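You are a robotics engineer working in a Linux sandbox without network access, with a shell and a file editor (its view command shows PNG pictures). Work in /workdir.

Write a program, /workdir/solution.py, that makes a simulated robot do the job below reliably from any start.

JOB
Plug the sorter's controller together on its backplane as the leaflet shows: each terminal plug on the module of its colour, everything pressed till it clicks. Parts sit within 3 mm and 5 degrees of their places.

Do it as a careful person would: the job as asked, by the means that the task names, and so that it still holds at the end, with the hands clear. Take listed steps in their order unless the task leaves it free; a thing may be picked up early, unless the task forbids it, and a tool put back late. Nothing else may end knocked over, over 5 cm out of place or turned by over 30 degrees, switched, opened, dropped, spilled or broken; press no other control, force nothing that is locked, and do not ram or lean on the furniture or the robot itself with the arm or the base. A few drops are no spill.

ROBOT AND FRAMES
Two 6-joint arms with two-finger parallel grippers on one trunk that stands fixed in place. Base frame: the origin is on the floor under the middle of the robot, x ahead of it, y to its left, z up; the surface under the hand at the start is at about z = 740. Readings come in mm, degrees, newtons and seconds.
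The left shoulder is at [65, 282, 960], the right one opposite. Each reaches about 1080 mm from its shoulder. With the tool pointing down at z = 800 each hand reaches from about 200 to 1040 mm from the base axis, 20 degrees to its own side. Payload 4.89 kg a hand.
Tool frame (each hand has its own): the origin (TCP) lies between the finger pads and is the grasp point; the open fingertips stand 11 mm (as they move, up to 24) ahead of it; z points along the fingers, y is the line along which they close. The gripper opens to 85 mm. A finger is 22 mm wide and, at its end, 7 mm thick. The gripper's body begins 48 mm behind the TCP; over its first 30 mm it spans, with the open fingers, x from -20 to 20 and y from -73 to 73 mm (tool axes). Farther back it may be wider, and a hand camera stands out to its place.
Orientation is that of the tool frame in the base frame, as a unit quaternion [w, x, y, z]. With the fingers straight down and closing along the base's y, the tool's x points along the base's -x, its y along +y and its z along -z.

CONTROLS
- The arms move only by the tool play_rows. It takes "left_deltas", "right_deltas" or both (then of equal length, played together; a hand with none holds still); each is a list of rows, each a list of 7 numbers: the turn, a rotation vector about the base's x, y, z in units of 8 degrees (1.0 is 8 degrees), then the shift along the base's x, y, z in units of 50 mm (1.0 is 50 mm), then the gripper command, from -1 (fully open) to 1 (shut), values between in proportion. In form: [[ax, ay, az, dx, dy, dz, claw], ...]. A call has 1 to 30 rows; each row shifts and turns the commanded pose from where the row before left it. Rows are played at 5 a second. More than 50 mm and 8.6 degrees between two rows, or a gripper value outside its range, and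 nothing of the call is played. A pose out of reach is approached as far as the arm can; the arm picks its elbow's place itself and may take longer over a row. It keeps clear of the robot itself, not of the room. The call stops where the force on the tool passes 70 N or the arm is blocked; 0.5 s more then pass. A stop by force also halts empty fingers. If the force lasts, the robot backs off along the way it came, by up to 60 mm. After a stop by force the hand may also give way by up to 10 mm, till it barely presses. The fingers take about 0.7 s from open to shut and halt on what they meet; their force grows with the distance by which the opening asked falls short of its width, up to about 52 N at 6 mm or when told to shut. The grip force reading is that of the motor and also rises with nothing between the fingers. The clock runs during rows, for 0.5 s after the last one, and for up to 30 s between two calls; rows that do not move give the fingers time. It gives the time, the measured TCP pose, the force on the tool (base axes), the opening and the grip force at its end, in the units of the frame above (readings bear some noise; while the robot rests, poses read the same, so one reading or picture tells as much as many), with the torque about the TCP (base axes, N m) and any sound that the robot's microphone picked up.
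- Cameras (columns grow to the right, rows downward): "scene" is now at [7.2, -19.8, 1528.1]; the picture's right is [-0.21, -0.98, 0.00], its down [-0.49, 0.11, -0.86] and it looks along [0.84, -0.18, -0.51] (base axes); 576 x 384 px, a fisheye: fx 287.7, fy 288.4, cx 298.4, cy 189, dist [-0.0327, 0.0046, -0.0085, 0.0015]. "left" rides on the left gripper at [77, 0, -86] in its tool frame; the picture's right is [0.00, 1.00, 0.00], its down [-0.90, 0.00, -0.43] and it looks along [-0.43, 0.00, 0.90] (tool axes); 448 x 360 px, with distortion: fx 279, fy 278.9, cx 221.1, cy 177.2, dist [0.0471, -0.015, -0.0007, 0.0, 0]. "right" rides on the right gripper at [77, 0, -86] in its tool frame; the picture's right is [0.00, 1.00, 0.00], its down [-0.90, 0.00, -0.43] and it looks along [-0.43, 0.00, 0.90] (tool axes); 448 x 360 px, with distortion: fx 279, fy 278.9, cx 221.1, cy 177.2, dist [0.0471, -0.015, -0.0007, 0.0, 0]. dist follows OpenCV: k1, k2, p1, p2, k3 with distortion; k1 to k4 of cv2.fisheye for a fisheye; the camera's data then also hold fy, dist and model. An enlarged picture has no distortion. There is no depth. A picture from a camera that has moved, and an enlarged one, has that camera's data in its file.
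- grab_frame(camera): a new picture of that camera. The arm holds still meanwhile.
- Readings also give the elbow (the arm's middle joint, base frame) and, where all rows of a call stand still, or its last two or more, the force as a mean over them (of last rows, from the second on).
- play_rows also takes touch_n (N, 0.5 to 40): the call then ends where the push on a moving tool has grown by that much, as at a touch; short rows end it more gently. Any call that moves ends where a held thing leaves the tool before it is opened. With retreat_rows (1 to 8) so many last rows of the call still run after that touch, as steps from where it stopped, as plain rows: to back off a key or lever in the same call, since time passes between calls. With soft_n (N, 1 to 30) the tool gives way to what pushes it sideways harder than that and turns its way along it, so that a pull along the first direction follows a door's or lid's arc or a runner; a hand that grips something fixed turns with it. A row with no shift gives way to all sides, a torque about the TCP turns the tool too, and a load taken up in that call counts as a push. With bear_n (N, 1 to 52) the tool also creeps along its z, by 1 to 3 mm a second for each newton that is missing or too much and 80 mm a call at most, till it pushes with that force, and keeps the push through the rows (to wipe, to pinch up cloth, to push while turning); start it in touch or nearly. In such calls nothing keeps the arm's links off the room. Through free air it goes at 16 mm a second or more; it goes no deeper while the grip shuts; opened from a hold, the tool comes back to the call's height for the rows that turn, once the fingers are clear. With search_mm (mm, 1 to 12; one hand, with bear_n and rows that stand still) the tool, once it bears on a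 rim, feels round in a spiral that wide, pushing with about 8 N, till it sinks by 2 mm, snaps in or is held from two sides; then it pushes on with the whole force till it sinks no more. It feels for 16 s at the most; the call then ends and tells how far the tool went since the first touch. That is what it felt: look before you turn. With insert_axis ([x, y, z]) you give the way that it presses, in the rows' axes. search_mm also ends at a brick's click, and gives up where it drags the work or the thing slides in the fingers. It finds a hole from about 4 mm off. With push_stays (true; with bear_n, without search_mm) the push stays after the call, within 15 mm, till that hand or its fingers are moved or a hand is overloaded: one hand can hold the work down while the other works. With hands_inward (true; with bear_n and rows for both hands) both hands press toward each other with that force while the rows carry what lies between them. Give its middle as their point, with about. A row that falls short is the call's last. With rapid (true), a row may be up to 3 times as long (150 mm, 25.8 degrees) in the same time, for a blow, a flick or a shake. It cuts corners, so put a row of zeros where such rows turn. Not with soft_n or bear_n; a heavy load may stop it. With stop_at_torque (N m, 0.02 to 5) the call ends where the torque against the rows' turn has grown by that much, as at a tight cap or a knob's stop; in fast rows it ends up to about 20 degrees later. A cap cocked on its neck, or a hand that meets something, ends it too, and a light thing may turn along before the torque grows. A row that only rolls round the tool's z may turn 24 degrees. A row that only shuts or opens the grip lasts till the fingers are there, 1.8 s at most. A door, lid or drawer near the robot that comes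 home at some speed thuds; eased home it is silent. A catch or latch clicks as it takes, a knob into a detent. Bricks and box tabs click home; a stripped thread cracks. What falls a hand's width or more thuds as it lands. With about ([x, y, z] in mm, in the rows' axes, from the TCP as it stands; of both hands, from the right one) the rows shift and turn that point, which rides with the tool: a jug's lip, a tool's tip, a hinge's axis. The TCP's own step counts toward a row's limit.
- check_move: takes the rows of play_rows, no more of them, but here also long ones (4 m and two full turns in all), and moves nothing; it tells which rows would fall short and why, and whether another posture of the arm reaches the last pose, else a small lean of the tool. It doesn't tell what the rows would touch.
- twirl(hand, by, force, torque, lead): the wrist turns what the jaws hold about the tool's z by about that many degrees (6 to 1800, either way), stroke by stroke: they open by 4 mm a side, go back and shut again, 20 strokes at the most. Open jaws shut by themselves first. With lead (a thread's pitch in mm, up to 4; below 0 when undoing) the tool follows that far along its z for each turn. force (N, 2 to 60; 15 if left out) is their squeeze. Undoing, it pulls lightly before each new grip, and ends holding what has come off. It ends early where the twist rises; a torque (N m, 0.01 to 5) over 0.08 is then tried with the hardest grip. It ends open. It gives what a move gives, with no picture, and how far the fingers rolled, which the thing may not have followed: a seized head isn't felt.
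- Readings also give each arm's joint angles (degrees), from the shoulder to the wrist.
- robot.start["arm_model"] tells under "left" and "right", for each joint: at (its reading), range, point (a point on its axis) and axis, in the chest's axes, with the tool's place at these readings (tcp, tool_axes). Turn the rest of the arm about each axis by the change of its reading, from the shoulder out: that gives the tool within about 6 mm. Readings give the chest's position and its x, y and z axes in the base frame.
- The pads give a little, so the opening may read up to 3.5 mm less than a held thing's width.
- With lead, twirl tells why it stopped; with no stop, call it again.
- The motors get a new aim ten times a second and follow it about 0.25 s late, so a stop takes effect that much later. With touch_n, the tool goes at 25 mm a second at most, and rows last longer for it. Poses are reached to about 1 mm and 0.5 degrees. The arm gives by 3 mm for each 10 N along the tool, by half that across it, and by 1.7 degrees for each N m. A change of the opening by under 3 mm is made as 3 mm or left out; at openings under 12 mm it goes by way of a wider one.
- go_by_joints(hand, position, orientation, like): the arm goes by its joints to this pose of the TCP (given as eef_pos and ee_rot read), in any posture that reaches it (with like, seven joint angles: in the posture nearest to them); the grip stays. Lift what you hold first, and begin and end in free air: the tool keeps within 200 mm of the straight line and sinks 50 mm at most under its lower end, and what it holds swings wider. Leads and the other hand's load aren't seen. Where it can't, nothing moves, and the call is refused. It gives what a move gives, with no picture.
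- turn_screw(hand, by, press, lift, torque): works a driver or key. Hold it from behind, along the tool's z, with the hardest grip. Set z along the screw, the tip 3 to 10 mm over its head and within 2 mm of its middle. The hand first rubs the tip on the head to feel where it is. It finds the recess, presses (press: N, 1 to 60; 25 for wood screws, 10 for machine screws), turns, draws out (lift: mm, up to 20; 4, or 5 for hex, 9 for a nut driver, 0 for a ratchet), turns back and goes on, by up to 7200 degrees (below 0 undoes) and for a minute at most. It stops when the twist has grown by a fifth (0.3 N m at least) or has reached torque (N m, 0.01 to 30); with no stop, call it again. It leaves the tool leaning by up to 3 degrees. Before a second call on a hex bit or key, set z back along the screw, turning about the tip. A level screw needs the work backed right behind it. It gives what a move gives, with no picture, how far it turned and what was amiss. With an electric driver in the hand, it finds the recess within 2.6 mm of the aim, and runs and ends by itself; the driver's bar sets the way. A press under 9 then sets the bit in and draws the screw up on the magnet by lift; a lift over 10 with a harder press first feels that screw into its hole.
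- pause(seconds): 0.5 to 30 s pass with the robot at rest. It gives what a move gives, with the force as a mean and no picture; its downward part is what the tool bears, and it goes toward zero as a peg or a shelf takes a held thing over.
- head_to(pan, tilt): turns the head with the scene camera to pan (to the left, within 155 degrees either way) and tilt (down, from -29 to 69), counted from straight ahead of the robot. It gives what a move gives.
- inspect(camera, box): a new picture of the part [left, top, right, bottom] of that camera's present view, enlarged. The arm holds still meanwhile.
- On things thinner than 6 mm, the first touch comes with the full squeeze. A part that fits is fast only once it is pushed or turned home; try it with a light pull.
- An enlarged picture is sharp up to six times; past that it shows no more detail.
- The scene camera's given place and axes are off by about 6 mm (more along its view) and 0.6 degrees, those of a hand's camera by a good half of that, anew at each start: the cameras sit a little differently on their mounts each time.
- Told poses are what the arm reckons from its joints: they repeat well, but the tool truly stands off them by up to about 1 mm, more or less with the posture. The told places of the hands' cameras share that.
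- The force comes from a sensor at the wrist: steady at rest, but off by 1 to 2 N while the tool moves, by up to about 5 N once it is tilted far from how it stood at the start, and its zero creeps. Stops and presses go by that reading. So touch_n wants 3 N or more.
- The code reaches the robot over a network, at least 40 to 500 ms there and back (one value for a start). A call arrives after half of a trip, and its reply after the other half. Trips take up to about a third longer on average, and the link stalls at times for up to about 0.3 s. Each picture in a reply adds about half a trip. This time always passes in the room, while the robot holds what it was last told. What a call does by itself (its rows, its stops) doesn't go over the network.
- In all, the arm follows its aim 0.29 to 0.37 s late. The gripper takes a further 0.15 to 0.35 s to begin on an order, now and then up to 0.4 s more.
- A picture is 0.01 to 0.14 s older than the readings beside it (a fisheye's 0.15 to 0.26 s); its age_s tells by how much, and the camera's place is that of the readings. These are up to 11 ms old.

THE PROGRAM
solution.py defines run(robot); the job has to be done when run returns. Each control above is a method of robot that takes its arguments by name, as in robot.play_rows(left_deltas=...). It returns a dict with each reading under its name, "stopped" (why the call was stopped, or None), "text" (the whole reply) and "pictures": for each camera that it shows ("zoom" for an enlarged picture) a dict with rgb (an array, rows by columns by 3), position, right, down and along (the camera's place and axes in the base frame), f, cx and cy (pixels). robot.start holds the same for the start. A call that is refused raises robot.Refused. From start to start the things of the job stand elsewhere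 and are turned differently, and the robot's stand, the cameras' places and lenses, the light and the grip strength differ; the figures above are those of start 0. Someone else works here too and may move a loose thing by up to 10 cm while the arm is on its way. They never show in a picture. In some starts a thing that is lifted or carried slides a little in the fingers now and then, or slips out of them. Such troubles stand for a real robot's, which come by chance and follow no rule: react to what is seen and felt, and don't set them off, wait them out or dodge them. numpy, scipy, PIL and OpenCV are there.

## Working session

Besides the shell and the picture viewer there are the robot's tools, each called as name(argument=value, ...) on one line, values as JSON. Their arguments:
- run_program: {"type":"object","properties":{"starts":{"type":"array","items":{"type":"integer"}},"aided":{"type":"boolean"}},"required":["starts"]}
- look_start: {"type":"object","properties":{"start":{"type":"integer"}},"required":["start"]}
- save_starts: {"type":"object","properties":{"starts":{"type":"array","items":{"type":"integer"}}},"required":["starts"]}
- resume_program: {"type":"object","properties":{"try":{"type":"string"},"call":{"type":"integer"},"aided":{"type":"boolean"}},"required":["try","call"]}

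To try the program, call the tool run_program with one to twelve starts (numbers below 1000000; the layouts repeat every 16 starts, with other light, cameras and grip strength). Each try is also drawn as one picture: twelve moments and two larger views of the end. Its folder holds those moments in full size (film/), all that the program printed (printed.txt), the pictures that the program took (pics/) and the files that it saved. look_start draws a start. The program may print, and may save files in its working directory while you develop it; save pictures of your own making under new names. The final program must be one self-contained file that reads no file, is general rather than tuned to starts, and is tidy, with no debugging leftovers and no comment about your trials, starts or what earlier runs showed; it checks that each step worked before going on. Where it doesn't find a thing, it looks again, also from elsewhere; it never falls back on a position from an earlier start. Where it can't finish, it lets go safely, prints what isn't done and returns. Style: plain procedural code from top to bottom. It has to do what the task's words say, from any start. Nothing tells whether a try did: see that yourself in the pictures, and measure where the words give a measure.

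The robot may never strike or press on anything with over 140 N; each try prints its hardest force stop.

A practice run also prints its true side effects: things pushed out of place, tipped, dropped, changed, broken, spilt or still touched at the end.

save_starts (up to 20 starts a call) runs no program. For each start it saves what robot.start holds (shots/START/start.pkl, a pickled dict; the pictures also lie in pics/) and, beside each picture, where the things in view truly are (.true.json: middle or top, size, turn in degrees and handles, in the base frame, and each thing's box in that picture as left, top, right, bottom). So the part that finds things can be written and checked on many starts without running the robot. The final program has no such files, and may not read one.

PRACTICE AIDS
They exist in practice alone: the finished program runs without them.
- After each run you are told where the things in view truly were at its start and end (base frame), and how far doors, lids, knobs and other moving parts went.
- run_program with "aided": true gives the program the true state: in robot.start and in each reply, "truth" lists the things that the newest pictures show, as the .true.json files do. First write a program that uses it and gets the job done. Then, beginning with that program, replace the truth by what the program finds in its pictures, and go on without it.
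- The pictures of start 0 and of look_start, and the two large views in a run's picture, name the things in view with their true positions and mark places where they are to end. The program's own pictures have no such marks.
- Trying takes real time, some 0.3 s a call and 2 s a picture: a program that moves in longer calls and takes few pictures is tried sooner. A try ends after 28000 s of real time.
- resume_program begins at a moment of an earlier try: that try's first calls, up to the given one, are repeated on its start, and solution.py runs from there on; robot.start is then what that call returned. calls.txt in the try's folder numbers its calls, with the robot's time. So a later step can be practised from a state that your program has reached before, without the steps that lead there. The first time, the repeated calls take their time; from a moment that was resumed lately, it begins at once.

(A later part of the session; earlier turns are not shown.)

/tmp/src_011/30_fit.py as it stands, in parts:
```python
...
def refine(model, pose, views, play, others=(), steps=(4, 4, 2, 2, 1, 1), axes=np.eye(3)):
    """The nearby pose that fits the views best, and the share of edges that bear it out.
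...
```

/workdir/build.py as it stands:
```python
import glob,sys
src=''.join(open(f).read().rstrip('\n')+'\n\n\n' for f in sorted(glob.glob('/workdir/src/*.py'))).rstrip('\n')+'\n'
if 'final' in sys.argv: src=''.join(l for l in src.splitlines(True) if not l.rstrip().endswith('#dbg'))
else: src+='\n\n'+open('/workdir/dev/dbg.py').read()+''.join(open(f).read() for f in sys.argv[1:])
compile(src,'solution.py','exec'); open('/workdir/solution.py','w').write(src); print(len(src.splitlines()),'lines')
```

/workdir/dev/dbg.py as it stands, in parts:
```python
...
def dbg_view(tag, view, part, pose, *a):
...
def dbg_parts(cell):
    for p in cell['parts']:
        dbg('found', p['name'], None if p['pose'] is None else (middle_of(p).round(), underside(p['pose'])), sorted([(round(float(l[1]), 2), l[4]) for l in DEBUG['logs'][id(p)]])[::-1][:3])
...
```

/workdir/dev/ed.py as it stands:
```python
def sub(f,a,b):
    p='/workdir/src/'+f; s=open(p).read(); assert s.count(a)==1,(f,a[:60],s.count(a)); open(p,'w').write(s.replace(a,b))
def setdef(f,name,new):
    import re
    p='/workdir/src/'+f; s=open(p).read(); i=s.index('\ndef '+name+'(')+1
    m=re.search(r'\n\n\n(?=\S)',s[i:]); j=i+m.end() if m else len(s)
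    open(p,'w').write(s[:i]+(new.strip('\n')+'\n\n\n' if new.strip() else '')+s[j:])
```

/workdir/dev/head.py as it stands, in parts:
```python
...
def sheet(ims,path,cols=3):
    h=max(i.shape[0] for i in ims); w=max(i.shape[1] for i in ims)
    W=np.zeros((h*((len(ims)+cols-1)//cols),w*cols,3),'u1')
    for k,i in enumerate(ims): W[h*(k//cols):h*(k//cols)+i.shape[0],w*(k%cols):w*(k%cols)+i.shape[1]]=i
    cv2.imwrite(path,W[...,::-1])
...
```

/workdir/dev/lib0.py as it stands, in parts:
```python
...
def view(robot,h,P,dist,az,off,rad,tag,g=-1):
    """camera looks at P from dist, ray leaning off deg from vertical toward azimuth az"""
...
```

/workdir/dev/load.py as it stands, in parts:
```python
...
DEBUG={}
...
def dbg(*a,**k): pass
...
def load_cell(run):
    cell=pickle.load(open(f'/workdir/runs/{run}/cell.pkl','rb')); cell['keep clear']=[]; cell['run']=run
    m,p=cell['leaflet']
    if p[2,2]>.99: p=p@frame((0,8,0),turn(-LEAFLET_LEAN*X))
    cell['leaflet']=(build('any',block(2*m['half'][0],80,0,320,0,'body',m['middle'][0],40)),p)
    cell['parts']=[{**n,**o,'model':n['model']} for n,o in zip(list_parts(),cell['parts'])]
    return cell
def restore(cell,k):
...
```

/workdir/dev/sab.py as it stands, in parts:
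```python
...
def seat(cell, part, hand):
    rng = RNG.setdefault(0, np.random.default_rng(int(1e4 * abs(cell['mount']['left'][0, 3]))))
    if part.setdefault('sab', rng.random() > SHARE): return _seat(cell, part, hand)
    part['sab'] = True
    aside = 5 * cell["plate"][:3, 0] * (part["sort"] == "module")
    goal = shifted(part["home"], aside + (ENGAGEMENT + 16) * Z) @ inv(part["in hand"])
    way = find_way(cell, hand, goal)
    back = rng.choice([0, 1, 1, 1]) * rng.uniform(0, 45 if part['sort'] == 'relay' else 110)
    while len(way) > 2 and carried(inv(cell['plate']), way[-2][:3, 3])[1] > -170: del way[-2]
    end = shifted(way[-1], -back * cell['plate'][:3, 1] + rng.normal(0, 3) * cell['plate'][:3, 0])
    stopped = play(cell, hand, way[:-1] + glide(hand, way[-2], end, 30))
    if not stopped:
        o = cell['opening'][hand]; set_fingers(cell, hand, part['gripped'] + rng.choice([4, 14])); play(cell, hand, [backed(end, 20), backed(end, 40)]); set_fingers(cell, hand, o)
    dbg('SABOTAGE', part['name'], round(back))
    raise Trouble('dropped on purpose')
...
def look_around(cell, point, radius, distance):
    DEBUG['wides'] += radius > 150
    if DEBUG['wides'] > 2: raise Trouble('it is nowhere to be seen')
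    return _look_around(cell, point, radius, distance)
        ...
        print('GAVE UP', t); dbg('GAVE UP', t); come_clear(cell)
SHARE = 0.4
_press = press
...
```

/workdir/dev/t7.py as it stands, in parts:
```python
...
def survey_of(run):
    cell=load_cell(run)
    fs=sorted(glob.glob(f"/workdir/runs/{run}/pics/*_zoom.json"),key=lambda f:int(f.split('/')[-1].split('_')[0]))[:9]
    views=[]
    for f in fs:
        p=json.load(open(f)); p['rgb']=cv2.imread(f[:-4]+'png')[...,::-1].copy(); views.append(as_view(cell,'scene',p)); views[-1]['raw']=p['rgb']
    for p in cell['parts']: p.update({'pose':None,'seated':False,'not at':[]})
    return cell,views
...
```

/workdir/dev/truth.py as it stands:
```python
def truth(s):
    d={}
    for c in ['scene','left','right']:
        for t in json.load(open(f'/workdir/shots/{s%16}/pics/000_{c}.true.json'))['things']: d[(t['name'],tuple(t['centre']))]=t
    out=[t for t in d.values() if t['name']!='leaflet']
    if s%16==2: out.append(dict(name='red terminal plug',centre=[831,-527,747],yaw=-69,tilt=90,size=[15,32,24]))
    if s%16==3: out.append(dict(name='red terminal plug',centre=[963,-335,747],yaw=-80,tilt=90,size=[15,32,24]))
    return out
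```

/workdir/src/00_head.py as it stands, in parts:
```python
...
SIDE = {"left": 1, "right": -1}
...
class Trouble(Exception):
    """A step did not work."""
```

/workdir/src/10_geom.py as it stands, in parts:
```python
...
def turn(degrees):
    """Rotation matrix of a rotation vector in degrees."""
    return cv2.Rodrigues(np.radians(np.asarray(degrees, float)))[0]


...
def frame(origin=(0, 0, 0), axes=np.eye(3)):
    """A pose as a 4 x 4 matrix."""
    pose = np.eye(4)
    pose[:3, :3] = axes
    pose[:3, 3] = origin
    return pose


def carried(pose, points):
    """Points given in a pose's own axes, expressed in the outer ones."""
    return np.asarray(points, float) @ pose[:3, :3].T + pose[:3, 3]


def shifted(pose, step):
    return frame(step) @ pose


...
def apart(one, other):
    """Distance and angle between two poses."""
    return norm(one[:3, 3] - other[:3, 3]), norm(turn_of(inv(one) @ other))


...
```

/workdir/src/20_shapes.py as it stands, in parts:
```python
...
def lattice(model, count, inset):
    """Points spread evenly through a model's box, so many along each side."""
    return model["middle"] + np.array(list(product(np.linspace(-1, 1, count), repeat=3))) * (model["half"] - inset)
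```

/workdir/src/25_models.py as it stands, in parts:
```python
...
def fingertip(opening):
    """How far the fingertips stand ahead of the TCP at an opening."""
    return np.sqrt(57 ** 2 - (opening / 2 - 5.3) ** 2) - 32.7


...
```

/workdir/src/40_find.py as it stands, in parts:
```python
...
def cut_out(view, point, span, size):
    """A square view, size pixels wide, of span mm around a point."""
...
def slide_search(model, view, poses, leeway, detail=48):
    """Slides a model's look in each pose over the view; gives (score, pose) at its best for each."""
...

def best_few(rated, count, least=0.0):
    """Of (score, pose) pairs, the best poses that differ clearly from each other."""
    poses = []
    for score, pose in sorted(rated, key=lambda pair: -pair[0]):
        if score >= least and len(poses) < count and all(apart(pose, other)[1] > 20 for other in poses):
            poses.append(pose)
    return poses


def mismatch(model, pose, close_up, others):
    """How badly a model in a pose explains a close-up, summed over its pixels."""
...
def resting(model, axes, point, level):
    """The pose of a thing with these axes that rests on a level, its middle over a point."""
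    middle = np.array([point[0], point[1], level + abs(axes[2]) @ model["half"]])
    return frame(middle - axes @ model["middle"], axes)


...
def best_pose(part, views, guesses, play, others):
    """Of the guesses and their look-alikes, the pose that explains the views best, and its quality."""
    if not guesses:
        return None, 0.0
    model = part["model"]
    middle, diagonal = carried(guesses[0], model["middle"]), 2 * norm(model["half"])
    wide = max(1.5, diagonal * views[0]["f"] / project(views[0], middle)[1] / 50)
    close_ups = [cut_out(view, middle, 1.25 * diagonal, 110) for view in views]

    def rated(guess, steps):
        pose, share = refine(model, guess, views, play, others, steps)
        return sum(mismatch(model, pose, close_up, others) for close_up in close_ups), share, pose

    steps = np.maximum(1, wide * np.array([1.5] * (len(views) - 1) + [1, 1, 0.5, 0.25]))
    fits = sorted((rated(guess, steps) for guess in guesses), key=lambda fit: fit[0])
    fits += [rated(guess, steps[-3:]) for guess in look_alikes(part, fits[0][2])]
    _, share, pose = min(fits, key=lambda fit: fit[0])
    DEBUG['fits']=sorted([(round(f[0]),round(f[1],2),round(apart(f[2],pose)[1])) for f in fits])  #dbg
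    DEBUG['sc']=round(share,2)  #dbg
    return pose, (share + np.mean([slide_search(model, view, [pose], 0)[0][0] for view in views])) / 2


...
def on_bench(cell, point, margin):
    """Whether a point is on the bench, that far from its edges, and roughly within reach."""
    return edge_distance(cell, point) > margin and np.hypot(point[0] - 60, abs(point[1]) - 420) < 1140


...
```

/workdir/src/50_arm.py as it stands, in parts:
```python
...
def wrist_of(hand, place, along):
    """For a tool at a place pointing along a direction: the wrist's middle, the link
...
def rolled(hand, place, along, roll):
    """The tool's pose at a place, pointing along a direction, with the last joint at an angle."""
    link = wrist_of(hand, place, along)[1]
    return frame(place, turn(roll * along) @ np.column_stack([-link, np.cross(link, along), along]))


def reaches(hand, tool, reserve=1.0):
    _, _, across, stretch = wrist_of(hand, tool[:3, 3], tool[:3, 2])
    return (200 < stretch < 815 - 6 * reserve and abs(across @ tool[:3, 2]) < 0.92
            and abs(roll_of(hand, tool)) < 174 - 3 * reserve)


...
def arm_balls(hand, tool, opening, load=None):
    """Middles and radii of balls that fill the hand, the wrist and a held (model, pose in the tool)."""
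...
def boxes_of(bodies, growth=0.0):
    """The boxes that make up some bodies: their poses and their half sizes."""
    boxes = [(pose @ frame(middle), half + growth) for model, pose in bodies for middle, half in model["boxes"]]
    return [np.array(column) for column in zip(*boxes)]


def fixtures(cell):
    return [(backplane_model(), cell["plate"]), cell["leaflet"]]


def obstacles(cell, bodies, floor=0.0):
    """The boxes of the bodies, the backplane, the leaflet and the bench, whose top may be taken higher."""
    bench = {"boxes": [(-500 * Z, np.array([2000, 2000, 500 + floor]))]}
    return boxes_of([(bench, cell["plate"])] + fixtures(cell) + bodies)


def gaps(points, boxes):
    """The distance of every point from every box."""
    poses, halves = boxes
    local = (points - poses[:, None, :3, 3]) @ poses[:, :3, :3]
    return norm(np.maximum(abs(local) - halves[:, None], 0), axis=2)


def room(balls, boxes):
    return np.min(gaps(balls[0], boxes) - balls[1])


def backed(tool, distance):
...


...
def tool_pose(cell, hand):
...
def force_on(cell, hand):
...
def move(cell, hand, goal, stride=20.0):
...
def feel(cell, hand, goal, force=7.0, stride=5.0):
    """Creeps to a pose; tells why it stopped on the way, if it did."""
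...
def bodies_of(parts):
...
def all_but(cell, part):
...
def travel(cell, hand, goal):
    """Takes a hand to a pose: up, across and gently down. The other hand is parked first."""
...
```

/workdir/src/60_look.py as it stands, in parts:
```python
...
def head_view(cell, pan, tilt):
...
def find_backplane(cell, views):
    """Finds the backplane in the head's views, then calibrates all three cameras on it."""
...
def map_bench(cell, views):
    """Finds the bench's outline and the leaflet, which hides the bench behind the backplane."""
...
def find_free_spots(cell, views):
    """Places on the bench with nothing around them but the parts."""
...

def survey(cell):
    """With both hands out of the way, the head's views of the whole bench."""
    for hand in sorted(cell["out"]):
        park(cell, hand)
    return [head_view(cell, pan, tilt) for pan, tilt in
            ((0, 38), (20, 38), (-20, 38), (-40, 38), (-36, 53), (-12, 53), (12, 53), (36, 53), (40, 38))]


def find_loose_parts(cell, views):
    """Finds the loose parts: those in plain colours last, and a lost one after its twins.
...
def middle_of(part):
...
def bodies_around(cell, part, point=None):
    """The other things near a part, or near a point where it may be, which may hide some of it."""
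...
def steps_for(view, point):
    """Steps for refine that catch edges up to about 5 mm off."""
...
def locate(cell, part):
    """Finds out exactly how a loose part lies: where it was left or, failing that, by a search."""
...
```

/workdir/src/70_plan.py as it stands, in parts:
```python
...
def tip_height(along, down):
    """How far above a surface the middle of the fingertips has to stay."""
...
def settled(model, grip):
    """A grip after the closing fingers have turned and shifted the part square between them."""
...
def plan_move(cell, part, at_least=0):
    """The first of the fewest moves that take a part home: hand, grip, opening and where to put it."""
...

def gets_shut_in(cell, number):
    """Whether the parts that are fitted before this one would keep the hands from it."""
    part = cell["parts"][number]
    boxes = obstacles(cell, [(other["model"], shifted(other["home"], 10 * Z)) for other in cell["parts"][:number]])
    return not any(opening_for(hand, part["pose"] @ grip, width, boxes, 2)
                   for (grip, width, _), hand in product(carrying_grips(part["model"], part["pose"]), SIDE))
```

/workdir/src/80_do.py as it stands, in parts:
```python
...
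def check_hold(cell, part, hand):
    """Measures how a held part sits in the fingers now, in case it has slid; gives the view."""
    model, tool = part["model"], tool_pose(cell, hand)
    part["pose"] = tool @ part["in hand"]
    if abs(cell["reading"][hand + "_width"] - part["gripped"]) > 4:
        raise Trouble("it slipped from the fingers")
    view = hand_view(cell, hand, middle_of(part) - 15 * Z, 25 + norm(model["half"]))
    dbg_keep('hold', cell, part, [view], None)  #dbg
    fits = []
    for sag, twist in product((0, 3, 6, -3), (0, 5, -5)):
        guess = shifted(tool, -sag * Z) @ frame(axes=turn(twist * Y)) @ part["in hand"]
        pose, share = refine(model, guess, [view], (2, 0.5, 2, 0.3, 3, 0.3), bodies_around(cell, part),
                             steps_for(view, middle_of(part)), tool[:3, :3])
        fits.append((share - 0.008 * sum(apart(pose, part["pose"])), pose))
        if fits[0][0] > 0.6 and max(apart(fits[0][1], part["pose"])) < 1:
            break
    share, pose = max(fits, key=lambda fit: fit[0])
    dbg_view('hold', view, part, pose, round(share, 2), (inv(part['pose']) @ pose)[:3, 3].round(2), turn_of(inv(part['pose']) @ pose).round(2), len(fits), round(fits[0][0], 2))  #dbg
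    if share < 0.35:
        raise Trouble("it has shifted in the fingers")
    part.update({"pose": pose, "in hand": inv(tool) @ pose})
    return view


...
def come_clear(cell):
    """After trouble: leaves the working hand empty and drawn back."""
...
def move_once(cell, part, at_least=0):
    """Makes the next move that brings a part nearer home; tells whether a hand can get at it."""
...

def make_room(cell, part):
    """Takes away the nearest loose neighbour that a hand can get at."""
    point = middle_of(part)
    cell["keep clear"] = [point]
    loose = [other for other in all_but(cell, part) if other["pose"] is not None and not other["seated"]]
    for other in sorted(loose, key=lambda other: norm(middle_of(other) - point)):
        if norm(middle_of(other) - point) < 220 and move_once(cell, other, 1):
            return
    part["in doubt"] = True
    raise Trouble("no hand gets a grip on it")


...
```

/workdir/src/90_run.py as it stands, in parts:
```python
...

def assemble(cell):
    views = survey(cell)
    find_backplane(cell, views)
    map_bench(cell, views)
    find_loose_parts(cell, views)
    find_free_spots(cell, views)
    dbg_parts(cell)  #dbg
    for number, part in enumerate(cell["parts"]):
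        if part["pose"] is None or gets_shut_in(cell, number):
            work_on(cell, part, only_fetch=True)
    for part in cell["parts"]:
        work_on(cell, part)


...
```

```bash
cd /workdir; python3 - <<'E'
exec(open('/workdir/dev/load.py').read())
import pickle
s=pickle.load(open('/workdir/shots/0/start.pkl','rb')); 
for k,v in s['arm_model']['left'].items():
    if isinstance(v,list) and isinstance(v[0],dict):
        for j in v: print(j)
    else: print(k,v)
for p in ([1117,199,755],[1090,199,760],[1075,200,765]):
  print(p)
  for lean in (30,40,50,55,60,65,70,75,80,85):
    print(lean,[round(wrist_of('left',np.array(p,float),turn(h*Z)@turn(-lean*Y)@-Z)[3]) for h in (-60,-45,-30,-15,-5,0,15,30,45)])
E
```

```text
at [-2.24, 6.61, 0.0, 97.15, 103.76, 89.98, -2.27]
range [[-170.0, 170.0], [-95.0, 112.0], [0.0, 0.0], [2.0, 164.0], [-66.0, 273.0], [-170.0, 170.0], [-175.0, 175.0]]
point [[60.0, 420.0, 0.0], [65.4, 282.1, 0.0], [65.4, 282.1, 0.0], [109.2, 414.9, 422.2], [489.6, 429.8, 329.0], [494.6, 302.9, 329.0], [594.5, 306.8, 229.0]]
axis [[0.0, 0.0, -1.0], [-0.0391, 0.9992, 0.0], [0.0, 0.0, 0.0], [-0.0391, 0.9992, 0.0], [0.0391, -0.9992, 0.0], [0.9992, 0.0391, 0.0], [-0.0001, 0.0003, 1.0]]
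slides [False, False, False, False, False, False, False]
tcp [594.5, 306.7, 86.9]
tool_axes [[-1.0, 0.0006, -0.0001], [0.0006, 1.0, -0.0003], [0.0001, -0.0003, -1.0]]
[1117, 199, 755]
30 [898, 880, 868, 864, 865, 867, 877, 893, 915]
40 [882, 860, 847, 842, 843, 846, 859, 879, 906]
50 [873, 850, 835, 829, 831, 834, 850, 874, 903]
55 [872, 849, 833, 827, 829, 832, 849, 875, 905]
60 [874, 851, 834, 827, 829, 833, 851, 878, 909]
65 [879, 856, 838, 830, 832, 836, 856, 885, 917]
70 [888, 865, 845, 836, 838, 842, 863, 894, 928]
75 [902, 877, 854, 844, 846, 850, 872, 906, 943]
80 [922, 892, 866, 854, 856, 861, 884, 920, 962]
85 [947, 909, 880, 867, 869, 873, 897, 936, 984]
[1090, 199, 760]
30 [871, 853, 841, 837, 838, 840, 850, 867, 889]
40 [855, 833, 819, 815, 816, 819, 832, 853, 879]
50 [845, 822, 807, 802, 804, 807, 823, 847, 877]
55 [844, 821, 805, 799, 802, 805, 823, 848, 879]
60 [846, 823, 806, 800, 802, 806, 825, 852, 883]
65 [851, 828, 810, 803, 806, 809, 829, 859, 891]
70 [860, 837, 817, 808, 811, 815, 836, 868, 902]
75 [874, 849, 827, 817, 819, 823, 846, 880, 917]
80 [894, 864, 839, 827, 830, 834, 858, 894, 936]
85 [920, 882, 853, 840, 842, 847, 871, 911, 958]
[1075, 200, 765]
30 [856, 837, 826, 822, 823, 825, 835, 852, 874]
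40 [839, 817, 804, 799, 801, 804, 817, 838, 864]
50 [830, 807, 792, 786, 789, 792, 808, 832, 862]
55 [828, 805, 790, 784, 786, 790, 807, 833, 863]
60 [830, 807, 790, 784, 787, 790, 809, 837, 868]
65 [835, 812, 794, 787, 790, 794, 814, 843, 876]
70 [844, 821, 801, 793, 795, 799, 821, 853, 887]
75 [858, 833, 811, 801, 803, 808, 830, 865, 902]
80 [878, 848, 823, 811, 814, 818, 842, 879, 921]
85 [903, 866, 837, 824, 827, 831, 856, 895, 943]
```

```bash
cd /workdir; python3 - <<'E'
exec(open('/workdir/dev/ed.py').read())
sub('70_plan.py','''def gets_shut_in(''','''def plan_drag(cell, part):
    """How shut fingertips on a part's top can draw it nearer: hand, the tool's pose and its shift; or None."""
    model, middle, others = part["model"], middle_of(part), bodies_of(all_but(cell, part))
    points = carried(part["pose"], lattice(model, 3, 0))
    boxes, things = obstacles(cell, others), boxes_of(fixtures(cell) + others)
    for short, lean, swing, hand in product((0, 0.3, 0.6, 0.9), (25, 40, 55), (0, 25, -25, 50, -50), SIDE):
        ahead = np.cross(wrist_of(hand, middle, -Z)[2], Z)
        along, shift = np.sin(np.radians(lean)) * ahead - np.cos(np.radians(lean)) * Z, -60 * turn(swing * Z) @ ahead
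        tip = middle - short * np.median(model["half"]) * ahead
        tip[2] = points[:, 2].max() + tip_height(along, -Z)
        tool = backed(rolled(hand, tip, along, 165), fingertip(0))
        poses = tool, shifted(tool, shift / 2), shifted(tool, shift)
        if (all(reaches(hand, pose, 0.5) and room(arm_balls(hand, pose, 0), boxes) > 5 for pose in poses)
                and gaps(np.vstack([points + shift / 2, points + shift]), things).min() > 8):
            return hand, tool, shift
    return None


def gets_shut_in(''')
setdef('80_do.py','make_room','''
def drag(cell, part, hand, tool, shift):
    """Sets the shut fingertips lightly on a part and draws it along the bench."""
    cell["opening"][hand] = 0
    travel(cell, hand, shifted(tool, 10 * Z))
    if feel(cell, hand, shifted(tool, -10 * Z), 4, 1.2):
        tool = shifted(tool_pose(cell, hand), -2 * Z)
        move(cell, hand, tool)
        dbg('  drag', part['name'], middle_of(part).round(), shift.round(), force_on(cell, hand))  #dbg
        feel(cell, hand, shifted(tool, shift), 25)
        dbg('  dragged', force_on(cell, hand))  #dbg
        part["pose"] = shifted(part["pose"], shift)
    move(cell, hand, shifted(tool_pose(cell, hand), 30 * Z))


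def make_room(cell, part):
    """Draws a part nearer that no hand can grip, or else takes away its nearest loose neighbour."""
    point, found = middle_of(part), plan_drag(cell, part)
    if found:
        return drag(cell, part, *found)
    cell["keep clear"] = [point]
    loose = [other for other in all_but(cell, part) if other["pose"] is not None and not other["seated"]]
    for other in sorted(loose, key=lambda other: norm(middle_of(other) - point)):
        if norm(middle_of(other) - point) < 220 and move_once(cell, other, 1):
            return None
    part["in doubt"] = True
    raise Trouble("no hand gets a grip on it")
''')
sub('80_do.py','''        fits.append((share - 0.008 * sum(apart(pose, part["pose"])), pose))''','''        fits.append((quality_of(model, pose, [view], share) - 0.004 * sum(apart(pose, part["pose"])), pose))''')
sub('40_find.py','''    return pose, (share + np.mean([slide_search(model, view, [pose], 0)[0][0] for view in views])) / 2''','''    return pose, quality_of(model, pose, views, share)''')
sub('40_find.py','''def best_few(''','''def quality_of(model, pose, views, share):
    """How well views bear a pose out, by their colours and by the share of its edges that were found."""
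    return (share + np.mean([slide_search(model, view, [pose], 0)[0][0] for view in views])) / 2


def best_few(''')
E
cat > dev/t9.py <<'E'
exec(open('/workdir/dev/load.py').read())
out=[]
for run in sys.argv[2:]:
    cell=load_cell(run)
    for k in cell['kept']:
        if k['tag']!='hold': continue
        part,(view,),_=restore(cell,k); model=part['model']; tool=view['fingers'][0][1]; F=[]
        others=bodies_around(cell,part)
        cu=cut_out(view,middle_of(part),2.5*norm(model['half']),110)
        for sag,twist in product((0,3,6,-3),(0,5,-5)):
            guess=shifted(tool,-sag*Z)@frame(axes=turn(twist*Y))@part['in hand']
            pose,share=refine(model,guess,[view],(2,0.5,2,0.3,3,0.3),others,steps_for(view,middle_of(part)),tool[:3,:3])
            F.append((share,slide_search(model,view,[pose],0)[0][0],mismatch(model,pose,cu,others),*apart(pose,part['pose']),*(inv(part['pose'])@pose)[:3,3]))
            if F[0][0]>.6 and max(F[0][3:5])<1: break
        out.append((run,k['n'],part['name'],np.array(F)))
pickle.dump(out,open(sys.argv[1],'wb'))
E
(python3 dev/t9.py /tmp/h1.pkl 014_start{99,102,100,111} & python3 dev/t9.py /tmp/h2.pkl 014_start{104,106,105,108}; wait)
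python3 - <<'E'
import pickle,numpy as np
np.set_printoptions(suppress=True,linewidth=170,precision=2)
O=pickle.load(open('/tmp/h1.pkl','rb'))+pickle.load(open('/tmp/h2.pkl','rb'))
print(len(O),sum(len(o[3])>1 for o in O),np.percentile([(o[3][:,:2].mean(1)).max() for o in O],[0,2,10,50]))
for run,n,name,F in O:
    d=F[:,3]+F[:,4]
    a=(F[:,0]-.008*d).argmax(); b=(F[:,:2].mean(1)-.004*d).argmax(); c=F[:,2].argmin()
    if max(np.linalg.norm(F[i,5:]-F[j,5:]) for i,j in ((a,b),(b,c)))>1.2: print(run[9:],n,name,F[a,:5],F[b,:5],F[c,:5])
E
```

```text
307 79 [0.6  0.64 0.67 0.75]
99 12 teal module [   0.6     0.87 4737.91    3.      2.13] [   0.6     0.87 4737.91    3.      2.13] [   0.62    0.86 4671.81    3.44    8.69]
99 53 black module [   0.75    0.61 5655.47    9.56    1.28] [   0.65    0.88 4309.47    2.01    0.04] [   0.61    0.88 4167.39    1.8     6.59]
99 56 black module [   0.56    0.74 7581.47    0.57    0.15] [   0.56    0.74 7581.47    0.57    0.15] [   0.4     0.78 7352.08    9.23    5.88]
99 60 grey plug [   0.7     0.52 8243.83    3.47    0.7 ] [   0.69    0.53 8211.02    3.17    0.31] [   0.63    0.54 8124.54    2.06    7.08]
99 70 blue plug [   0.8     0.7  5186.67    1.19    1.6 ] [   0.8     0.7  5186.67    1.19    1.6 ] [   0.78    0.68 5180.03    3.47    4.32]
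99 80 red plug [   0.78    0.88 4151.58    0.32    1.3 ] [   0.78    0.88 4151.58    0.32    1.3 ] [   0.75    0.87 4064.8     2.65    4.96]
99 106 yellow plug [   0.78    0.8  3454.92    0.25    0.05] [   0.78    0.8  3454.92    0.25    0.05] [   0.7     0.79 3436.97    1.47    0.55]
99 113 orange relay [   0.83    0.84 3640.79    1.38    0.06] [   0.83    0.85 3643.41    1.06    0.08] [   0.83    0.88 3638.53    3.47    3.57]
99 120 white relay [   0.76    0.65 5948.26    2.14    2.73] [   0.73    0.67 5889.05    0.71    0.25] [   0.74    0.67 5885.33    1.32    0.32]
102 2 orange relay [   0.89    0.85 4697.03    1.57    0.8 ] [   0.89    0.85 4697.03    1.57    0.8 ] [   0.81    0.85 4689.6     0.43    3.38]
102 18 teal module [   0.59    0.83 4323.44    1.      0.54] [   0.6     0.83 4332.98    0.85    1.54] [   0.46    0.83 4316.92    4.82    7.55]
102 56 black module [   0.74    0.61 6656.77    9.14    1.07] [   0.68    0.85 5182.25    3.48    3.58] [   0.63    0.85 5123.31    1.58    5.89]
102 59 black module [   0.54    0.76 7064.49    0.51    0.73] [   0.54    0.76 7064.49    0.51    0.73] [   0.49    0.75 6922.41    2.51    1.23]
102 77 red plug [   0.82    0.85 4134.36    0.34    1.18] [   0.82    0.85 4134.36    0.34    1.18] [   0.77    0.86 4106.39    2.99    4.97]
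102 84 green plug [   0.81    0.76 4965.86    0.33    0.7 ] [   0.81    0.76 4965.86    0.33    0.7 ] [   0.79    0.76 4906.46    2.94    4.56]
102 134 orange relay [   0.71    0.82 4943.16    1.08    0.6 ] [   0.71    0.82 4943.16    1.08    0.6 ] [   0.6     0.84 4926.04    3.52    3.06]
100 18 teal module [   0.69    0.86 4572.27    2.78    7.17] [   0.69    0.86 4572.27    2.78    7.17] [   0.55    0.89 4562.15    1.02    3.24]
100 46 yellow module [   0.65    0.88 4754.19    2.47    1.5 ] [   0.65    0.88 4754.19    2.47    1.5 ] [   0.6     0.89 4598.25    0.5     0.59]
100 53 black module [   0.7     0.86 4468.11    1.53    5.25] [   0.65    0.87 4443.45    1.5     0.08] [   0.65    0.87 4439.68    1.59    0.27]
100 56 black module [   0.56    0.8  7358.82    0.78    0.24] [   0.56    0.8  7358.82    0.78    0.24] [   0.55    0.77 7275.51    7.74    7.65]
100 60 grey plug [   0.76    0.49 8461.59    1.93    5.73] [   0.77    0.49 8458.99    1.99    6.28] [   0.35    0.4  7978.62    6.      4.36]
100 74 red plug [   0.83    0.85 3572.93    1.12    0.63] [   0.83    0.85 3572.93    1.12    0.63] [   0.77    0.9  3549.51    1.98    4.55]
100 81 green plug [   0.74    0.68 5916.69    1.85    6.17] [   0.74    0.68 5916.69    1.85    6.17] [   0.64    0.64 5797.6     2.7     4.85]
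111 24 teal module [   0.52    0.83 4311.34    1.87    0.05] [   0.55    0.85 4329.1     3.05    2.72] [   0.52    0.83 4311.34    1.87    0.05]
111 33 teal module [   0.61    0.85 4551.14    5.78    0.93] [   0.61    0.85 4551.14    5.78    0.93] [   0.57    0.86 4469.38    3.34    1.43]
111 83 black module [   0.68    0.82 5755.91    1.26    5.63] [   0.62    0.85 5717.53    0.7     0.57] [   0.68    0.85 5671.17    1.8     7.23]
111 86 black module [   0.58    0.77 7230.68    2.05    0.57] [   0.58    0.77 7230.68    2.05    0.57] [   0.54    0.76 7187.4     7.14    7.6 ]
111 97 blue plug [   0.74    0.68 5821.35    2.05    6.67] [   0.74    0.68 5821.35    2.05    6.67] [   0.61    0.64 5748.21    2.93    2.69]
111 110 red plug [   0.61    0.9  4572.37    1.88    5.33] [   0.61    0.9  4572.37    1.88    5.33] [   0.52    0.87 4206.34    1.14    5.32]
111 117 green plug [   0.79    0.75 5054.35    0.28    1.2 ] [   0.79    0.75 5054.35    0.28    1.2 ] [   0.78    0.72 5008.09    2.84    4.88]
104 53 black module [   0.75    0.62 6535.31    8.74    0.11] [   0.69    0.88 4865.97    1.49    6.27] [   0.69    0.88 4865.97    1.49    6.27]
104 56 black module [   0.58    0.7  7559.79    1.03    0.25] [   0.58    0.7  7559.79    1.03    0.25] [   0.41    0.75 7402.01    9.26    5.26]
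104 82 blue plug [   0.75    0.71 7876.14    1.2     0.25] [   0.75    0.71 7876.14    1.2     0.25] [   0.71    0.71 7874.59    2.83    0.5 ]
106 56 black module [   0.72    0.61 6942.51    8.94    0.51] [   0.68    0.8  5886.37    1.42    6.3 ] [   0.57    0.82 5824.37    1.39    6.  ]
106 59 black module [   0.56    0.78 7214.81    1.23    1.54] [   0.56    0.78 7214.81    1.23    1.54] [   0.55    0.77 7073.09    7.46    7.56]
106 103 yellow plug [   0.75    0.88 4622.5     0.26    0.12] [   0.75    0.88 4622.5     0.26    0.12] [   0.68    0.87 4549.62    2.85    4.05]
105 21 teal module [   0.59    0.83 4640.24    0.55    1.47] [   0.59    0.83 4640.24    0.55    1.47] [   0.53    0.82 4511.8     3.55    9.31]
105 71 black module [   0.73    0.87 5137.35    1.64    0.15] [   0.73    0.87 5137.35    1.64    0.15] [   0.64    0.87 5086.2     1.58    6.15]
105 74 black module [   0.51    0.75 7405.95    0.72    0.93] [   0.51    0.75 7405.95    0.72    0.93] [   0.4     0.75 7314.41    6.46    7.52]
105 85 blue plug [   0.72    0.77 4979.87    0.55    0.92] [   0.72    0.77 4979.87    0.55    0.92] [   0.76    0.76 4923.77    3.23    4.8 ]
105 99 green plug [   0.73    0.6  6492.21    1.89    5.87] [   0.73    0.6  6492.21    1.89    5.87] [   0.68    0.59 6445.37    2.95    0.22]
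108 12 teal module [   0.58    0.85 4794.88    0.71    0.88] [   0.6     0.87 4818.39    3.      2.17] [   0.55    0.87 4712.72    3.72    7.63]
108 53 black module [   0.73    0.85 5464.62    1.44    4.57] [   0.73    0.85 5464.62    1.44    4.57] [   0.55    0.85 5406.74    1.45    7.87]
108 56 black module [   0.52    0.76 7342.33    0.49    0.46] [   0.52    0.76 7342.33    0.49    0.46] [   0.53    0.74 7280.81    7.29    7.53]
108 81 green plug [   0.74    0.67 5739.53    1.64    5.61] [   0.74    0.67 5739.53    1.64    5.61] [   0.69    0.66 5613.56    3.      0.31]
```

```bash
cd /workdir; python3 - <<'E'
exec(open('/workdir/dev/ed.py').read())
sub('80_do.py','- 0.004 * sum(apart','- 0.006 * sum(apart')
sub('80_do.py','''        if fits[0][0] > 0.6 and max(apart(fits[0][1], part["pose"])) < 1:
            break
    share, pose = max(fits, key=lambda fit: fit[0])
    dbg_view('hold', view, part, pose, round(share, 2),''','''        if fits[0][0] > 0.68 and max(apart(fits[0][1], part["pose"])) < 1:
            break
    quality, pose = max(fits, key=lambda fit: fit[0])
    dbg_view('hold', view, part, pose, round(quality, 2),''')
sub('80_do.py','''    if share < 0.35:
        raise Trouble("it has shifted''','''    if quality < 0.48:
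        raise Trouble("it has shifted''')
E
cat > dev/dragtest.py <<'E'

_work_on, _call = work_on, call
def call(cell, control, **a):
    r = _call(cell, control, **a)
    if 'truth' in r and control == 'inspect': DEBUG['truth'] = r['truth']
    return r
def work_on(cell, part, only_fetch=False):
    if only_fetch: return
    if part['name'] == 'black module': return _work_on(cell, part)
    if middle_of(part)[0] < 800: return
    try:
        locate(cell, part); a = middle_of(part); f = plan_drag(cell, part)
        if f:
            drag(cell, part, *f); locate(cell, part)
        print('DRAG', part['name'], a.round(), f and (f[2].round(), round(np.degrees(np.arccos(-f[1][2, 2]))), (middle_of(part) - a).round()))
    except Trouble as t: print(part['name'], t); come_clear(cell)
E
python3 build.py dev/dragtest.py; python3 - <<'E'
exec(open('/workdir/dev/load.py').read())
cell=load_cell('014_start109')
k=[k for k in cell['kept'] if k['tag']=='noplan'][0]
part,_,_=restore(cell,k); f=plan_drag(cell,part); print(f); print(wrist_of('left',f[1][:3,3],f[1][:3,2])[3])
part['pose']=shifted(part['pose'],f[2]); print(plan_move(cell,part))
E
```

```text
1808 lines
('left', array([[   0.57330574,    0.06913137,    0.81641986, 1097.23320707],
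       [   0.21274305,   -0.97481881,   -0.06684827,  200.62314151],
       [   0.79124012,    0.21201215,   -0.57357644,  784.69113027],
       [   0.        ,    0.        ,    0.        ,    1.        ]]), array([-59.79987678,   4.89640042,   0.        ]))
804.8430854710384
('left', array([[ 0.76604444,  0.        , -0.64278761, 11.2169705 ],
       [-0.64278761,  0.        , -0.76604444, 13.36786489],
       [ 0.        ,  1.        ,  0.        , 28.975     ],
       [ 0.        ,  0.        ,  0.        ,  1.        ]]), np.float64(78.05), array([[  0.5       ,   0.        ,  -0.8660254 , 717.24345669],
       [ -0.8660254 ,   0.        ,  -0.5       , 264.3783201 ],
       [  0.        ,   1.        ,   0.        , 769.28632293],
       [  0.        ,   0.        ,   0.        ,   1.        ]]))
```

run_program(starts=[109], aided=true)

```text
start 109: the program ran to its end; ended at 806 s after 276 calls; force stops 0; side effects: none; picture: runs/015_start109/film.png
truly, at the start (base frame, mm): grey power module middle [875.0, 196.0, 765.0], turned 149.0 degrees; teal processor module middle [751.0, -308.0, 763.0], turned -99.0 degrees; blue input module middle [737.0, -578.0, 755.0], turned -54.0 degrees; red output module middle [724.0, -419.0, 755.0], turned -168.0 degrees; green analogue module middle [997.0, 375.0, 755.0], turned -9.0 degrees; yellow safety module middle [742.0, 73.0, 755.0], turned -80.0 degrees; black bus end module middle [1025.0, 220.0, 750.0], turned -166.0 degrees; grey terminal plug middle [871.0, -587.0, 747.0], turned 67.0 degrees; blue terminal plug middle [840.0, -530.0, 747.0], turned -57.0 degrees; red terminal plug middle [726.0, -152.0, 747.0], turned -158.0 degrees; green terminal plug middle [691.0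, -57.0, 747.0], turned -1.0 degrees; yellow terminal plug middle [866.0, -340.0, 747.0], turned -23.0 degrees; orange relay middle [783.0, 147.0, 751.0], turned -21.0 degrees; white timer relay middle [859.0, 67.0, 751.0], turned -169.0 degrees; orange relay middle [603.0, 123.0, 751.0], turned -4.0 degrees; orange relay middle [822.0, 289.0, 751.0], turned 173.0 degrees
truly, at the end (base frame, mm): grey power module middle [816.0, 202.0, 765.0], turned 149.0 degrees; teal processor module middle [751.0, -308.0, 763.0], turned -99.0 degrees; blue input module middle [737.0, -578.0, 755.0], turned -54.0 degrees; red output module middle [724.0, -419.0, 755.0], turned -168.0 degrees; green analogue module middle [937.0, 369.0, 755.0], turned -9.0 degrees; yellow safety module middle [742.0, 73.0, 755.0], turned -80.0 degrees; black bus end module middle [892.0, -213.0, 787.0], turned -90.0 degrees; grey terminal plug middle [847.0, -577.0, 747.0], turned 67.0 degrees; blue terminal plug middle [831.0, -527.0, 747.0], turned -53.0 degrees; red terminal plug middle [726.0, -152.0, 747.0], turned -158.0 degrees; green terminal plug middle [691.0, -57.0, 747.0], turned -1.0 degrees; yellow terminal plug middle [839.0, -372.0, 747.0], turned -23.0 degrees; orange relay middle [783.0, 147.0, 751.0], turned -21.0 degrees; white timer relay middle [799.0, 83.0, 751.0], turned -169.0 degrees; orange relay middle [603.0, 123.0, 751.0], turned -4.0 degrees; orange relay middle [802.0, 288.0, 751.0], turned 174.0 degrees
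DRAG grey module [875. 196. 765.] (array([-60.,   6.,   0.]), 25, array([-59.,   6.,   0.]))
DRAG green module [998. 375. 755.] (array([-60.,  -6.,   0.]), 25, array([-60.,  -6.,  -0.]))
DRAG grey plug [ 871. -587.  748.] (array([-56.,  21.,   0.]), 25, array([-25.,   9.,  -0.]))
DRAG blue plug [ 839. -530.  748.] (array([-57.,  18.,   0.]), 25, array([-9.,  3.,  0.]))
DRAG yellow plug [ 866. -340.  748.] (array([-42., -43.,   0.]), 25, array([-27., -32.,   0.]))
DRAG white relay [859.  67. 751.] (array([-58.,  16.,   0.]), 25, array([-59.,  16.,  -0.]))
DRAG orange relay [822. 289. 751.] (array([-60.,  -0.,   0.]), 25, array([ -39., -142.,   -0.]))
DRAG orange relay [809. 288. 751.] (array([-60.,  -0.,   0.]), 25, array([ -26., -141.,   -0.]))
Not fitted: grey module, teal module, blue module, red module, green module, yellow module, grey plug, blue plug, red plug, green plug, yellow plug, orange relay, white relay, orange relay, orange relay
0 troubles
```

```bash
cd /workdir; sed -n '31,200p' runs/015_start109/dbg.txt | grep -E "drag|examine|study|track orange|TROUBLE" | cut -c1-140
```

```text
  track orange relay 0.94 [0.8 0. ]
  view 0 examine 0.83 0.89 [(3167, 0.89, 0), (3169, 0.89, 0), (3432, 0.68, 180), (3779, 0.21, 90)]
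  drag grey module [875. 196. 765.] [-60.   6.   0.] [-0.6  1.8  4.5]
  dragged [2.8 1.3 6.2]
  track orange relay 0.92 [0.6 0.6]
  track orange relay 0.93 [0.3 0.2]
  view 1 examine 0.83 0.89 [(4479, 0.89, 0), (4480, 0.89, 0), (4801, 0.61, 180), (4978, 0.43, 90)]
  view 2 examine 0.85 0.79 [(921, 0.79, 0), (922, 0.8, 0), (989, 0.7, 180), (2364, 0.46, 180)]
  drag green module [998. 375. 755.] [-60.  -6.   0.] [-0.8  2.1  4.4]
  dragged [3.  1.5 7.8]
  view 3 examine 0.88 0.86 [(850, 0.86, 0), (851, 0.86, 0), (983, 0.79, 180), (1953, 0.35, 179)]
  view 4 examine 0.89 0.89 [(1070, 0.89, 0), (1070, 0.9, 0), (1153, 0.76, 180), (1180, 0.82, 180)]
  track orange relay 0.91 [0.2 0.3]
  track orange relay 0.9 [0.6 0.1]
  view 7 examine 0.84 0.77 [(857, 0.77, 0), (858, 0.76, 0), (1015, 0.65, 180), (1021, 0.65, 180)]
  view 11 examine 0.78 0.82 [(3160, 0.82, 0), (3161, 0.82, 0), (3269, 0.72, 180), (3398, 0.58, 180)]
  drag grey plug [ 871. -587.  748.] [-56.  21.   0.] [-0.2  2.5  3.7]
  dragged [1.  1.7 0.1]
  view 12 examine 0.42 0.27 [(4691, 0.27, 0), (4728, 0.28, 180), (4768, 0.22, 180), (5015, 0.29, 180)]
  view 13 study 0.78 0.85 [(17608, 0.85, 0), (17609, 0.85, 0), (17611, 0.85, 0), (17612, 0.85, 0), (17613, 0.85, 0)] [ 841. -579.  750.]
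  view 18 examine 0.9 0.94 [(765, 0.94, 0), (766, 0.94, 0), (1005, 0.86, 180), (1308, 0.56, 180)]
  drag blue plug [ 839. -530.  748.] [-57.  18.   0.] [-0.3  1.9  4.3]
  dragged [ 0.5  1.2 -0.3]
  view 19 examine 0.0 0.94 [(765, 0.94, 0), (766, 0.94, 0), (1005, 0.86, 180), (1308, 0.56, 180)]
  view 20 study 0.85 0.82 [(4296, 0.82, 0), (4296, 0.83, 0), (4297, 0.82, 0), (4298, 0.83, 0), (4299, 0.82, 0)] [ 830. -528.  754.]
  view 25 examine 0.91 0.93 [(1048, 0.93, 0), (1048, 0.93, 0), (1219, 0.87, 180), (1655, 0.63, 180)]
  drag yellow plug [ 866. -340.  748.] [-42. -43.   0.] [0.5 1.3 3.6]
  dragged [1.4 2.4 4.2]
  view 26 examine 0.91 0.93 [(1147, 0.93, 0), (1148, 0.93, 0), (1339, 0.87, 180), (1755, 0.6, 180)]
  view 27 examine 0.86 0.9 [(5849, 0.9, 0), (5850, 0.9, 0), (5924, 0.82, 180), (6656, 0.38, 90)]
  drag white relay [859.  67. 751.] [-58.  16.   0.] [-0.9  2.2  4.5]
  dragged [2.  0.9 7. ]
  track orange relay 0.92 [0.5 0.8]
  view 28 examine 0.88 0.91 [(4399, 0.91, 0), (4400, 0.91, 0), (4456, 0.81, 180), (5195, 0.37, 90)]
  view 29 examine 0.93 0.95 [(962, 0.95, 0), (963, 0.95, 0), (1030, 0.89, 180), (1834, 0.58, 90)]
  drag orange relay [822. 289. 751.] [-60.  -0.   0.] [-1.4  1.9  4.1]
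  dragged [0.8 1.8 0.5]
  view 30 examine 0.32 0.27 [(3503, 0.27, 0), (3518, 0.25, 1), (3545, 0.23, 180), (3574, 0.4, 99)]
  view 31 study 0.89 0.9 [(11199, 0.9, 0), (11200, 0.9, 0), (11201, 0.9, 0), (11201, 0.9, 0), (11202, 0.9, 0)] [779. 147. 758.]
  view 36 examine 0.93 0.94 [(935, 0.94, 0), (937, 0.94, 0), (1006, 0.88, 180), (1803, 0.65, 90)]
  drag orange relay [809. 288. 751.] [-60.  -0.   0.] [-1.   2.   4.3]
  dragged [0.1 2.2 0.4]
  view 37 examine 0.33 0.26 [(3150, 0.26, 0), (3221, 0.27, 1), (3273, 0.28, 179), (3636, 0.16, 180)]
  view 38 study 0.9 0.91 [(11193, 0.91, 0), (11194, 0.91, 0), (11194, 0.91, 0), (11195, 0.91, 0), (11195, 0.91, 0)] [779. 147. 758.]
```

```bash
cd /workdir; python3 - <<'E'
exec(open('/workdir/dev/ed.py').read())
sub('70_plan.py','tip = middle - short * np.median(model["half"]) * ahead','tip = middle + (10 - short * np.median(model["half"])) * ahead')
sub('70_plan.py','product((0, 0.3, 0.6, 0.9), (25, 40, 55)','product((0, 0.3, 0.6, 0.9), (25, 40, 52)')
E
cat > dev/t10.py <<'E'
exec(open('/workdir/dev/load.py').read())
rng=np.random.default_rng(int(sys.argv[1])); t00=time.time(); N=0; C={}
cells=[load_cell(r) for r in sys.argv[3:]]
while time.time()-t00<float(sys.argv[2]):
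    cell=cells[rng.integers(len(cells))]
    first={}
    for k in cell['kept']:
        if k['tag']=='examine': first.setdefault(k['part'],k)
    k=list(first.values())[rng.integers(len(first))]
    part,_,_=restore(cell,{**k,'views':[]}); m=part['model']; c0=middle_of(part)
    d=rng.uniform(70,100)*turn(rng.uniform(0,360)*Z)@X
    part['pose']=resting(m,turn(rng.uniform(-25,25)*Z)@part['pose'][:3,:3],c0+d,cell['plate'][2,3])
    things=boxes_of(fixtures(cell)+bodies_of(all_but(cell,part)))
    gap=gaps(carried(part['pose'],lattice(m,7,0)),things).min(); c=middle_of(part)
    loc=carried(inv(cell['leaflet'][1]),c)
    if gap<4 or not on_bench(cell,c,30) or (abs(loc[0]-cell['leaflet'][0]['middle'][0])<cell['leaflet'][0]['half'][0] and loc[1]>0): continue
    N+=1
    if gap>45 and c[0]<900: C['easy']=C.get('easy',0)+1; continue
    t0=time.time(); res='ok'; p0=part['pose']
    f=plan_move(cell,part)
    if not f:
        res='STUCK'
        for i in range(2):
            g=plan_drag(cell,part)
            if not g: break
            part['pose']=shifted(part['pose'],g[2])
            if plan_move(cell,part): res='drag'; break
    elif apart(f[1],settled(m,f[1]))[1]>5: res='skew%d'%round(apart(f[1],settled(m,f[1]))[1],-1)
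    C[res]=C.get(res,0)+1
    if res in('STUCK','drag'):
        print(res,cell['run'],k['n'],part['name'],c0.round(),c.round(),'gap',round(gap),'t',round(time.time()-t0),flush=True)
        pickle.dump((cell['run'],k['n'],p0),open(f'/tmp/mc_{sys.argv[1]}_{N}.pkl','wb'))
print(N,C)
E
(python3 dev/t10.py 1 520 014_start{98,99,100,102,103,104} >/tmp/a.txt & python3 dev/t10.py 2 520 014_start{105,106,107,108,109,111} > /tmp/b.txt; wait; cat /tmp/a.txt /tmp/b.txt)
```

```text
STUCK 014_start103 45 black module [1088.  198.  750.] [1166.  211.  750.] gap 79 t 4
STUCK 014_start103 45 black module [1088.  198.  750.] [1163.  190.  750.] gap 58 t 4
STUCK 014_start103 45 black module [1088.  198.  750.] [1171.  193.  750.] gap 68 t 4
STUCK 014_start103 45 black module [1088.  198.  750.] [1158.  174.  750.] gap 41 t 4
drag 014_start98 34 green module [1061.  310.  756.] [1147.  265.  756.] gap 101 t 6
drag 014_start104 10 teal module [1013.  -91.  764.] [1105.  -79.  764.] gap 24 t 6
STUCK 014_start103 45 black module [1088.  198.  750.] [1158.  242.  750.] gap 117 t 4
STUCK 014_start103 45 black module [1088.  198.  750.] [1160.  210.  750.] gap 74 t 4
STUCK 014_start103 45 black module [1088.  198.  750.] [1178.  237.  750.] gap 113 t 4
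STUCK 014_start103 45 black module [1088.  198.  750.] [1167.  179.  750.] gap 46 t 4
STUCK 014_start103 45 black module [1088.  198.  750.] [1152.  246.  750.] gap 115 t 4
STUCK 014_start103 45 black module [1088.  198.  750.] [1172.  221.  750.] gap 91 t 4
STUCK 014_start103 45 black module [1088.  198.  750.] [1153.  144.  750.] gap 8 t 4
drag 014_start99 101 yellow plug [1010. -145.  748.] [1098. -149.  748.] gap 5 t 5
STUCK 014_start103 45 black module [1088.  198.  750.] [1164.  166.  750.] gap 30 t 4
STUCK 014_start103 45 black module [1088.  198.  750.] [1154.  228.  750.] gap 92 t 4
drag 014_start103 45 black module [1088.  198.  750.] [1136.  252.  750.] gap 104 t 5
3711 {'ok': 1804, 'easy': 1851, 'skew30': 2, 'skew10': 24, 'STUCK': 13, 'skew20': 13, 'drag': 4}
drag 014_start109 45 black module [1024.  221.  750.] [1113.  180.  750.] gap 7 t 6
STUCK 014_start106 98 yellow plug [1069. -441.  748.] [1158. -472.  748.] gap 54 t 4
STUCK 014_start106 98 yellow plug [1069. -441.  748.] [1163. -469.  748.] gap 54 t 4
drag 014_start109 45 black module [1024.  221.  750.] [1091.  183.  750.] gap 8 t 4
drag 014_start109 45 black module [1024.  221.  750.] [1114.  202.  750.] gap 27 t 6
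STUCK 014_start106 98 yellow plug [1069. -441.  748.] [1163. -462.  748.] gap 43 t 4
STUCK 014_start106 98 yellow plug [1069. -441.  748.] [1144. -484.  748.] gap 63 t 4
STUCK 014_start106 98 yellow plug [1069. -441.  748.] [1160. -462.  748.] gap 47 t 4
drag 014_start109 45 black module [1024.  221.  750.] [1105.  183.  750.] gap 9 t 6
4317 {'ok': 2220, 'easy': 2057, 'drag': 4, 'skew20': 8, 'skew10': 15, 'STUCK': 5, 'skew30': 8}
```

```bash
cd /workdir; python3 - <<'E'
s=open('dev/sab.py').read()
s=s.replace("rng.random() > SHARE)","rng.random() > {'module': .15, 'plug': .5 + (part['colour'] == 'grey'), 'relay': .9}[part['sort']])")
s=s.replace("rng.uniform(0, 45 if part['sort'] == 'relay' else 110)","rng.uniform(0, 40 if part['sort'] == 'relay' else 90)")
s=s.replace("DEBUG['wides'] > 2","DEBUG['wides'] > 4")
s=s[:s.index('SHARE = 0.4')]
open('dev/sab2.py','w').write(s)
exec(open('/workdir/dev/ed.py').read())
setdef('90_run.py','assemble','''
def take_stock(cell):
    """Finds the backplane, the bench and the loose parts, looking anew if that fails."""
    for offset in (0, 7, -7):
        try:
            views = survey(cell, offset)
            find_backplane(cell, views)
            map_bench(cell, views)
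        except Trouble as trouble:
            print("Looking again:", trouble)
            continue
        find_loose_parts(cell, views)
        find_free_spots(cell, views)
        dbg_parts(cell)  #dbg
        if len(cell["spots"]):
            return
    raise Trouble("the backplane or the bench could not be made out")


def assemble(cell):
    """Fetches the parts that would get shut in behind the modules, then fits all in their order."""
    for number, part in enumerate(cell["parts"]):
        if part["pose"] is None or gets_shut_in(cell, number):
            work_on(cell, part, only_fetch=True)
    for part in cell["parts"]:
        work_on(cell, part)
''')
sub('90_run.py','''        assemble(cell)
    except''','''        take_stock(cell)
        assemble(cell)
    except''')
sub('60_look.py','def survey(cell):','def survey(cell, offset=0):')
sub('60_look.py','[head_view(cell, pan, tilt) for','[head_view(cell, pan + offset, tilt) for')
E
python3 build.py dev/sab2.py
python3 - <<'E'
import sys; sys.argv=sys.argv[:1]
exec(open('/workdir/dev/t7.py').read())
ims=[]
for s in (102,105,107,108,109,111):
    cell,views=survey_of(f'014_start{s}'); ims.append(views[0]['raw'][:330])
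sheet(ims,'/tmp/v.png',3)
E
```

```text
1843 lines
```

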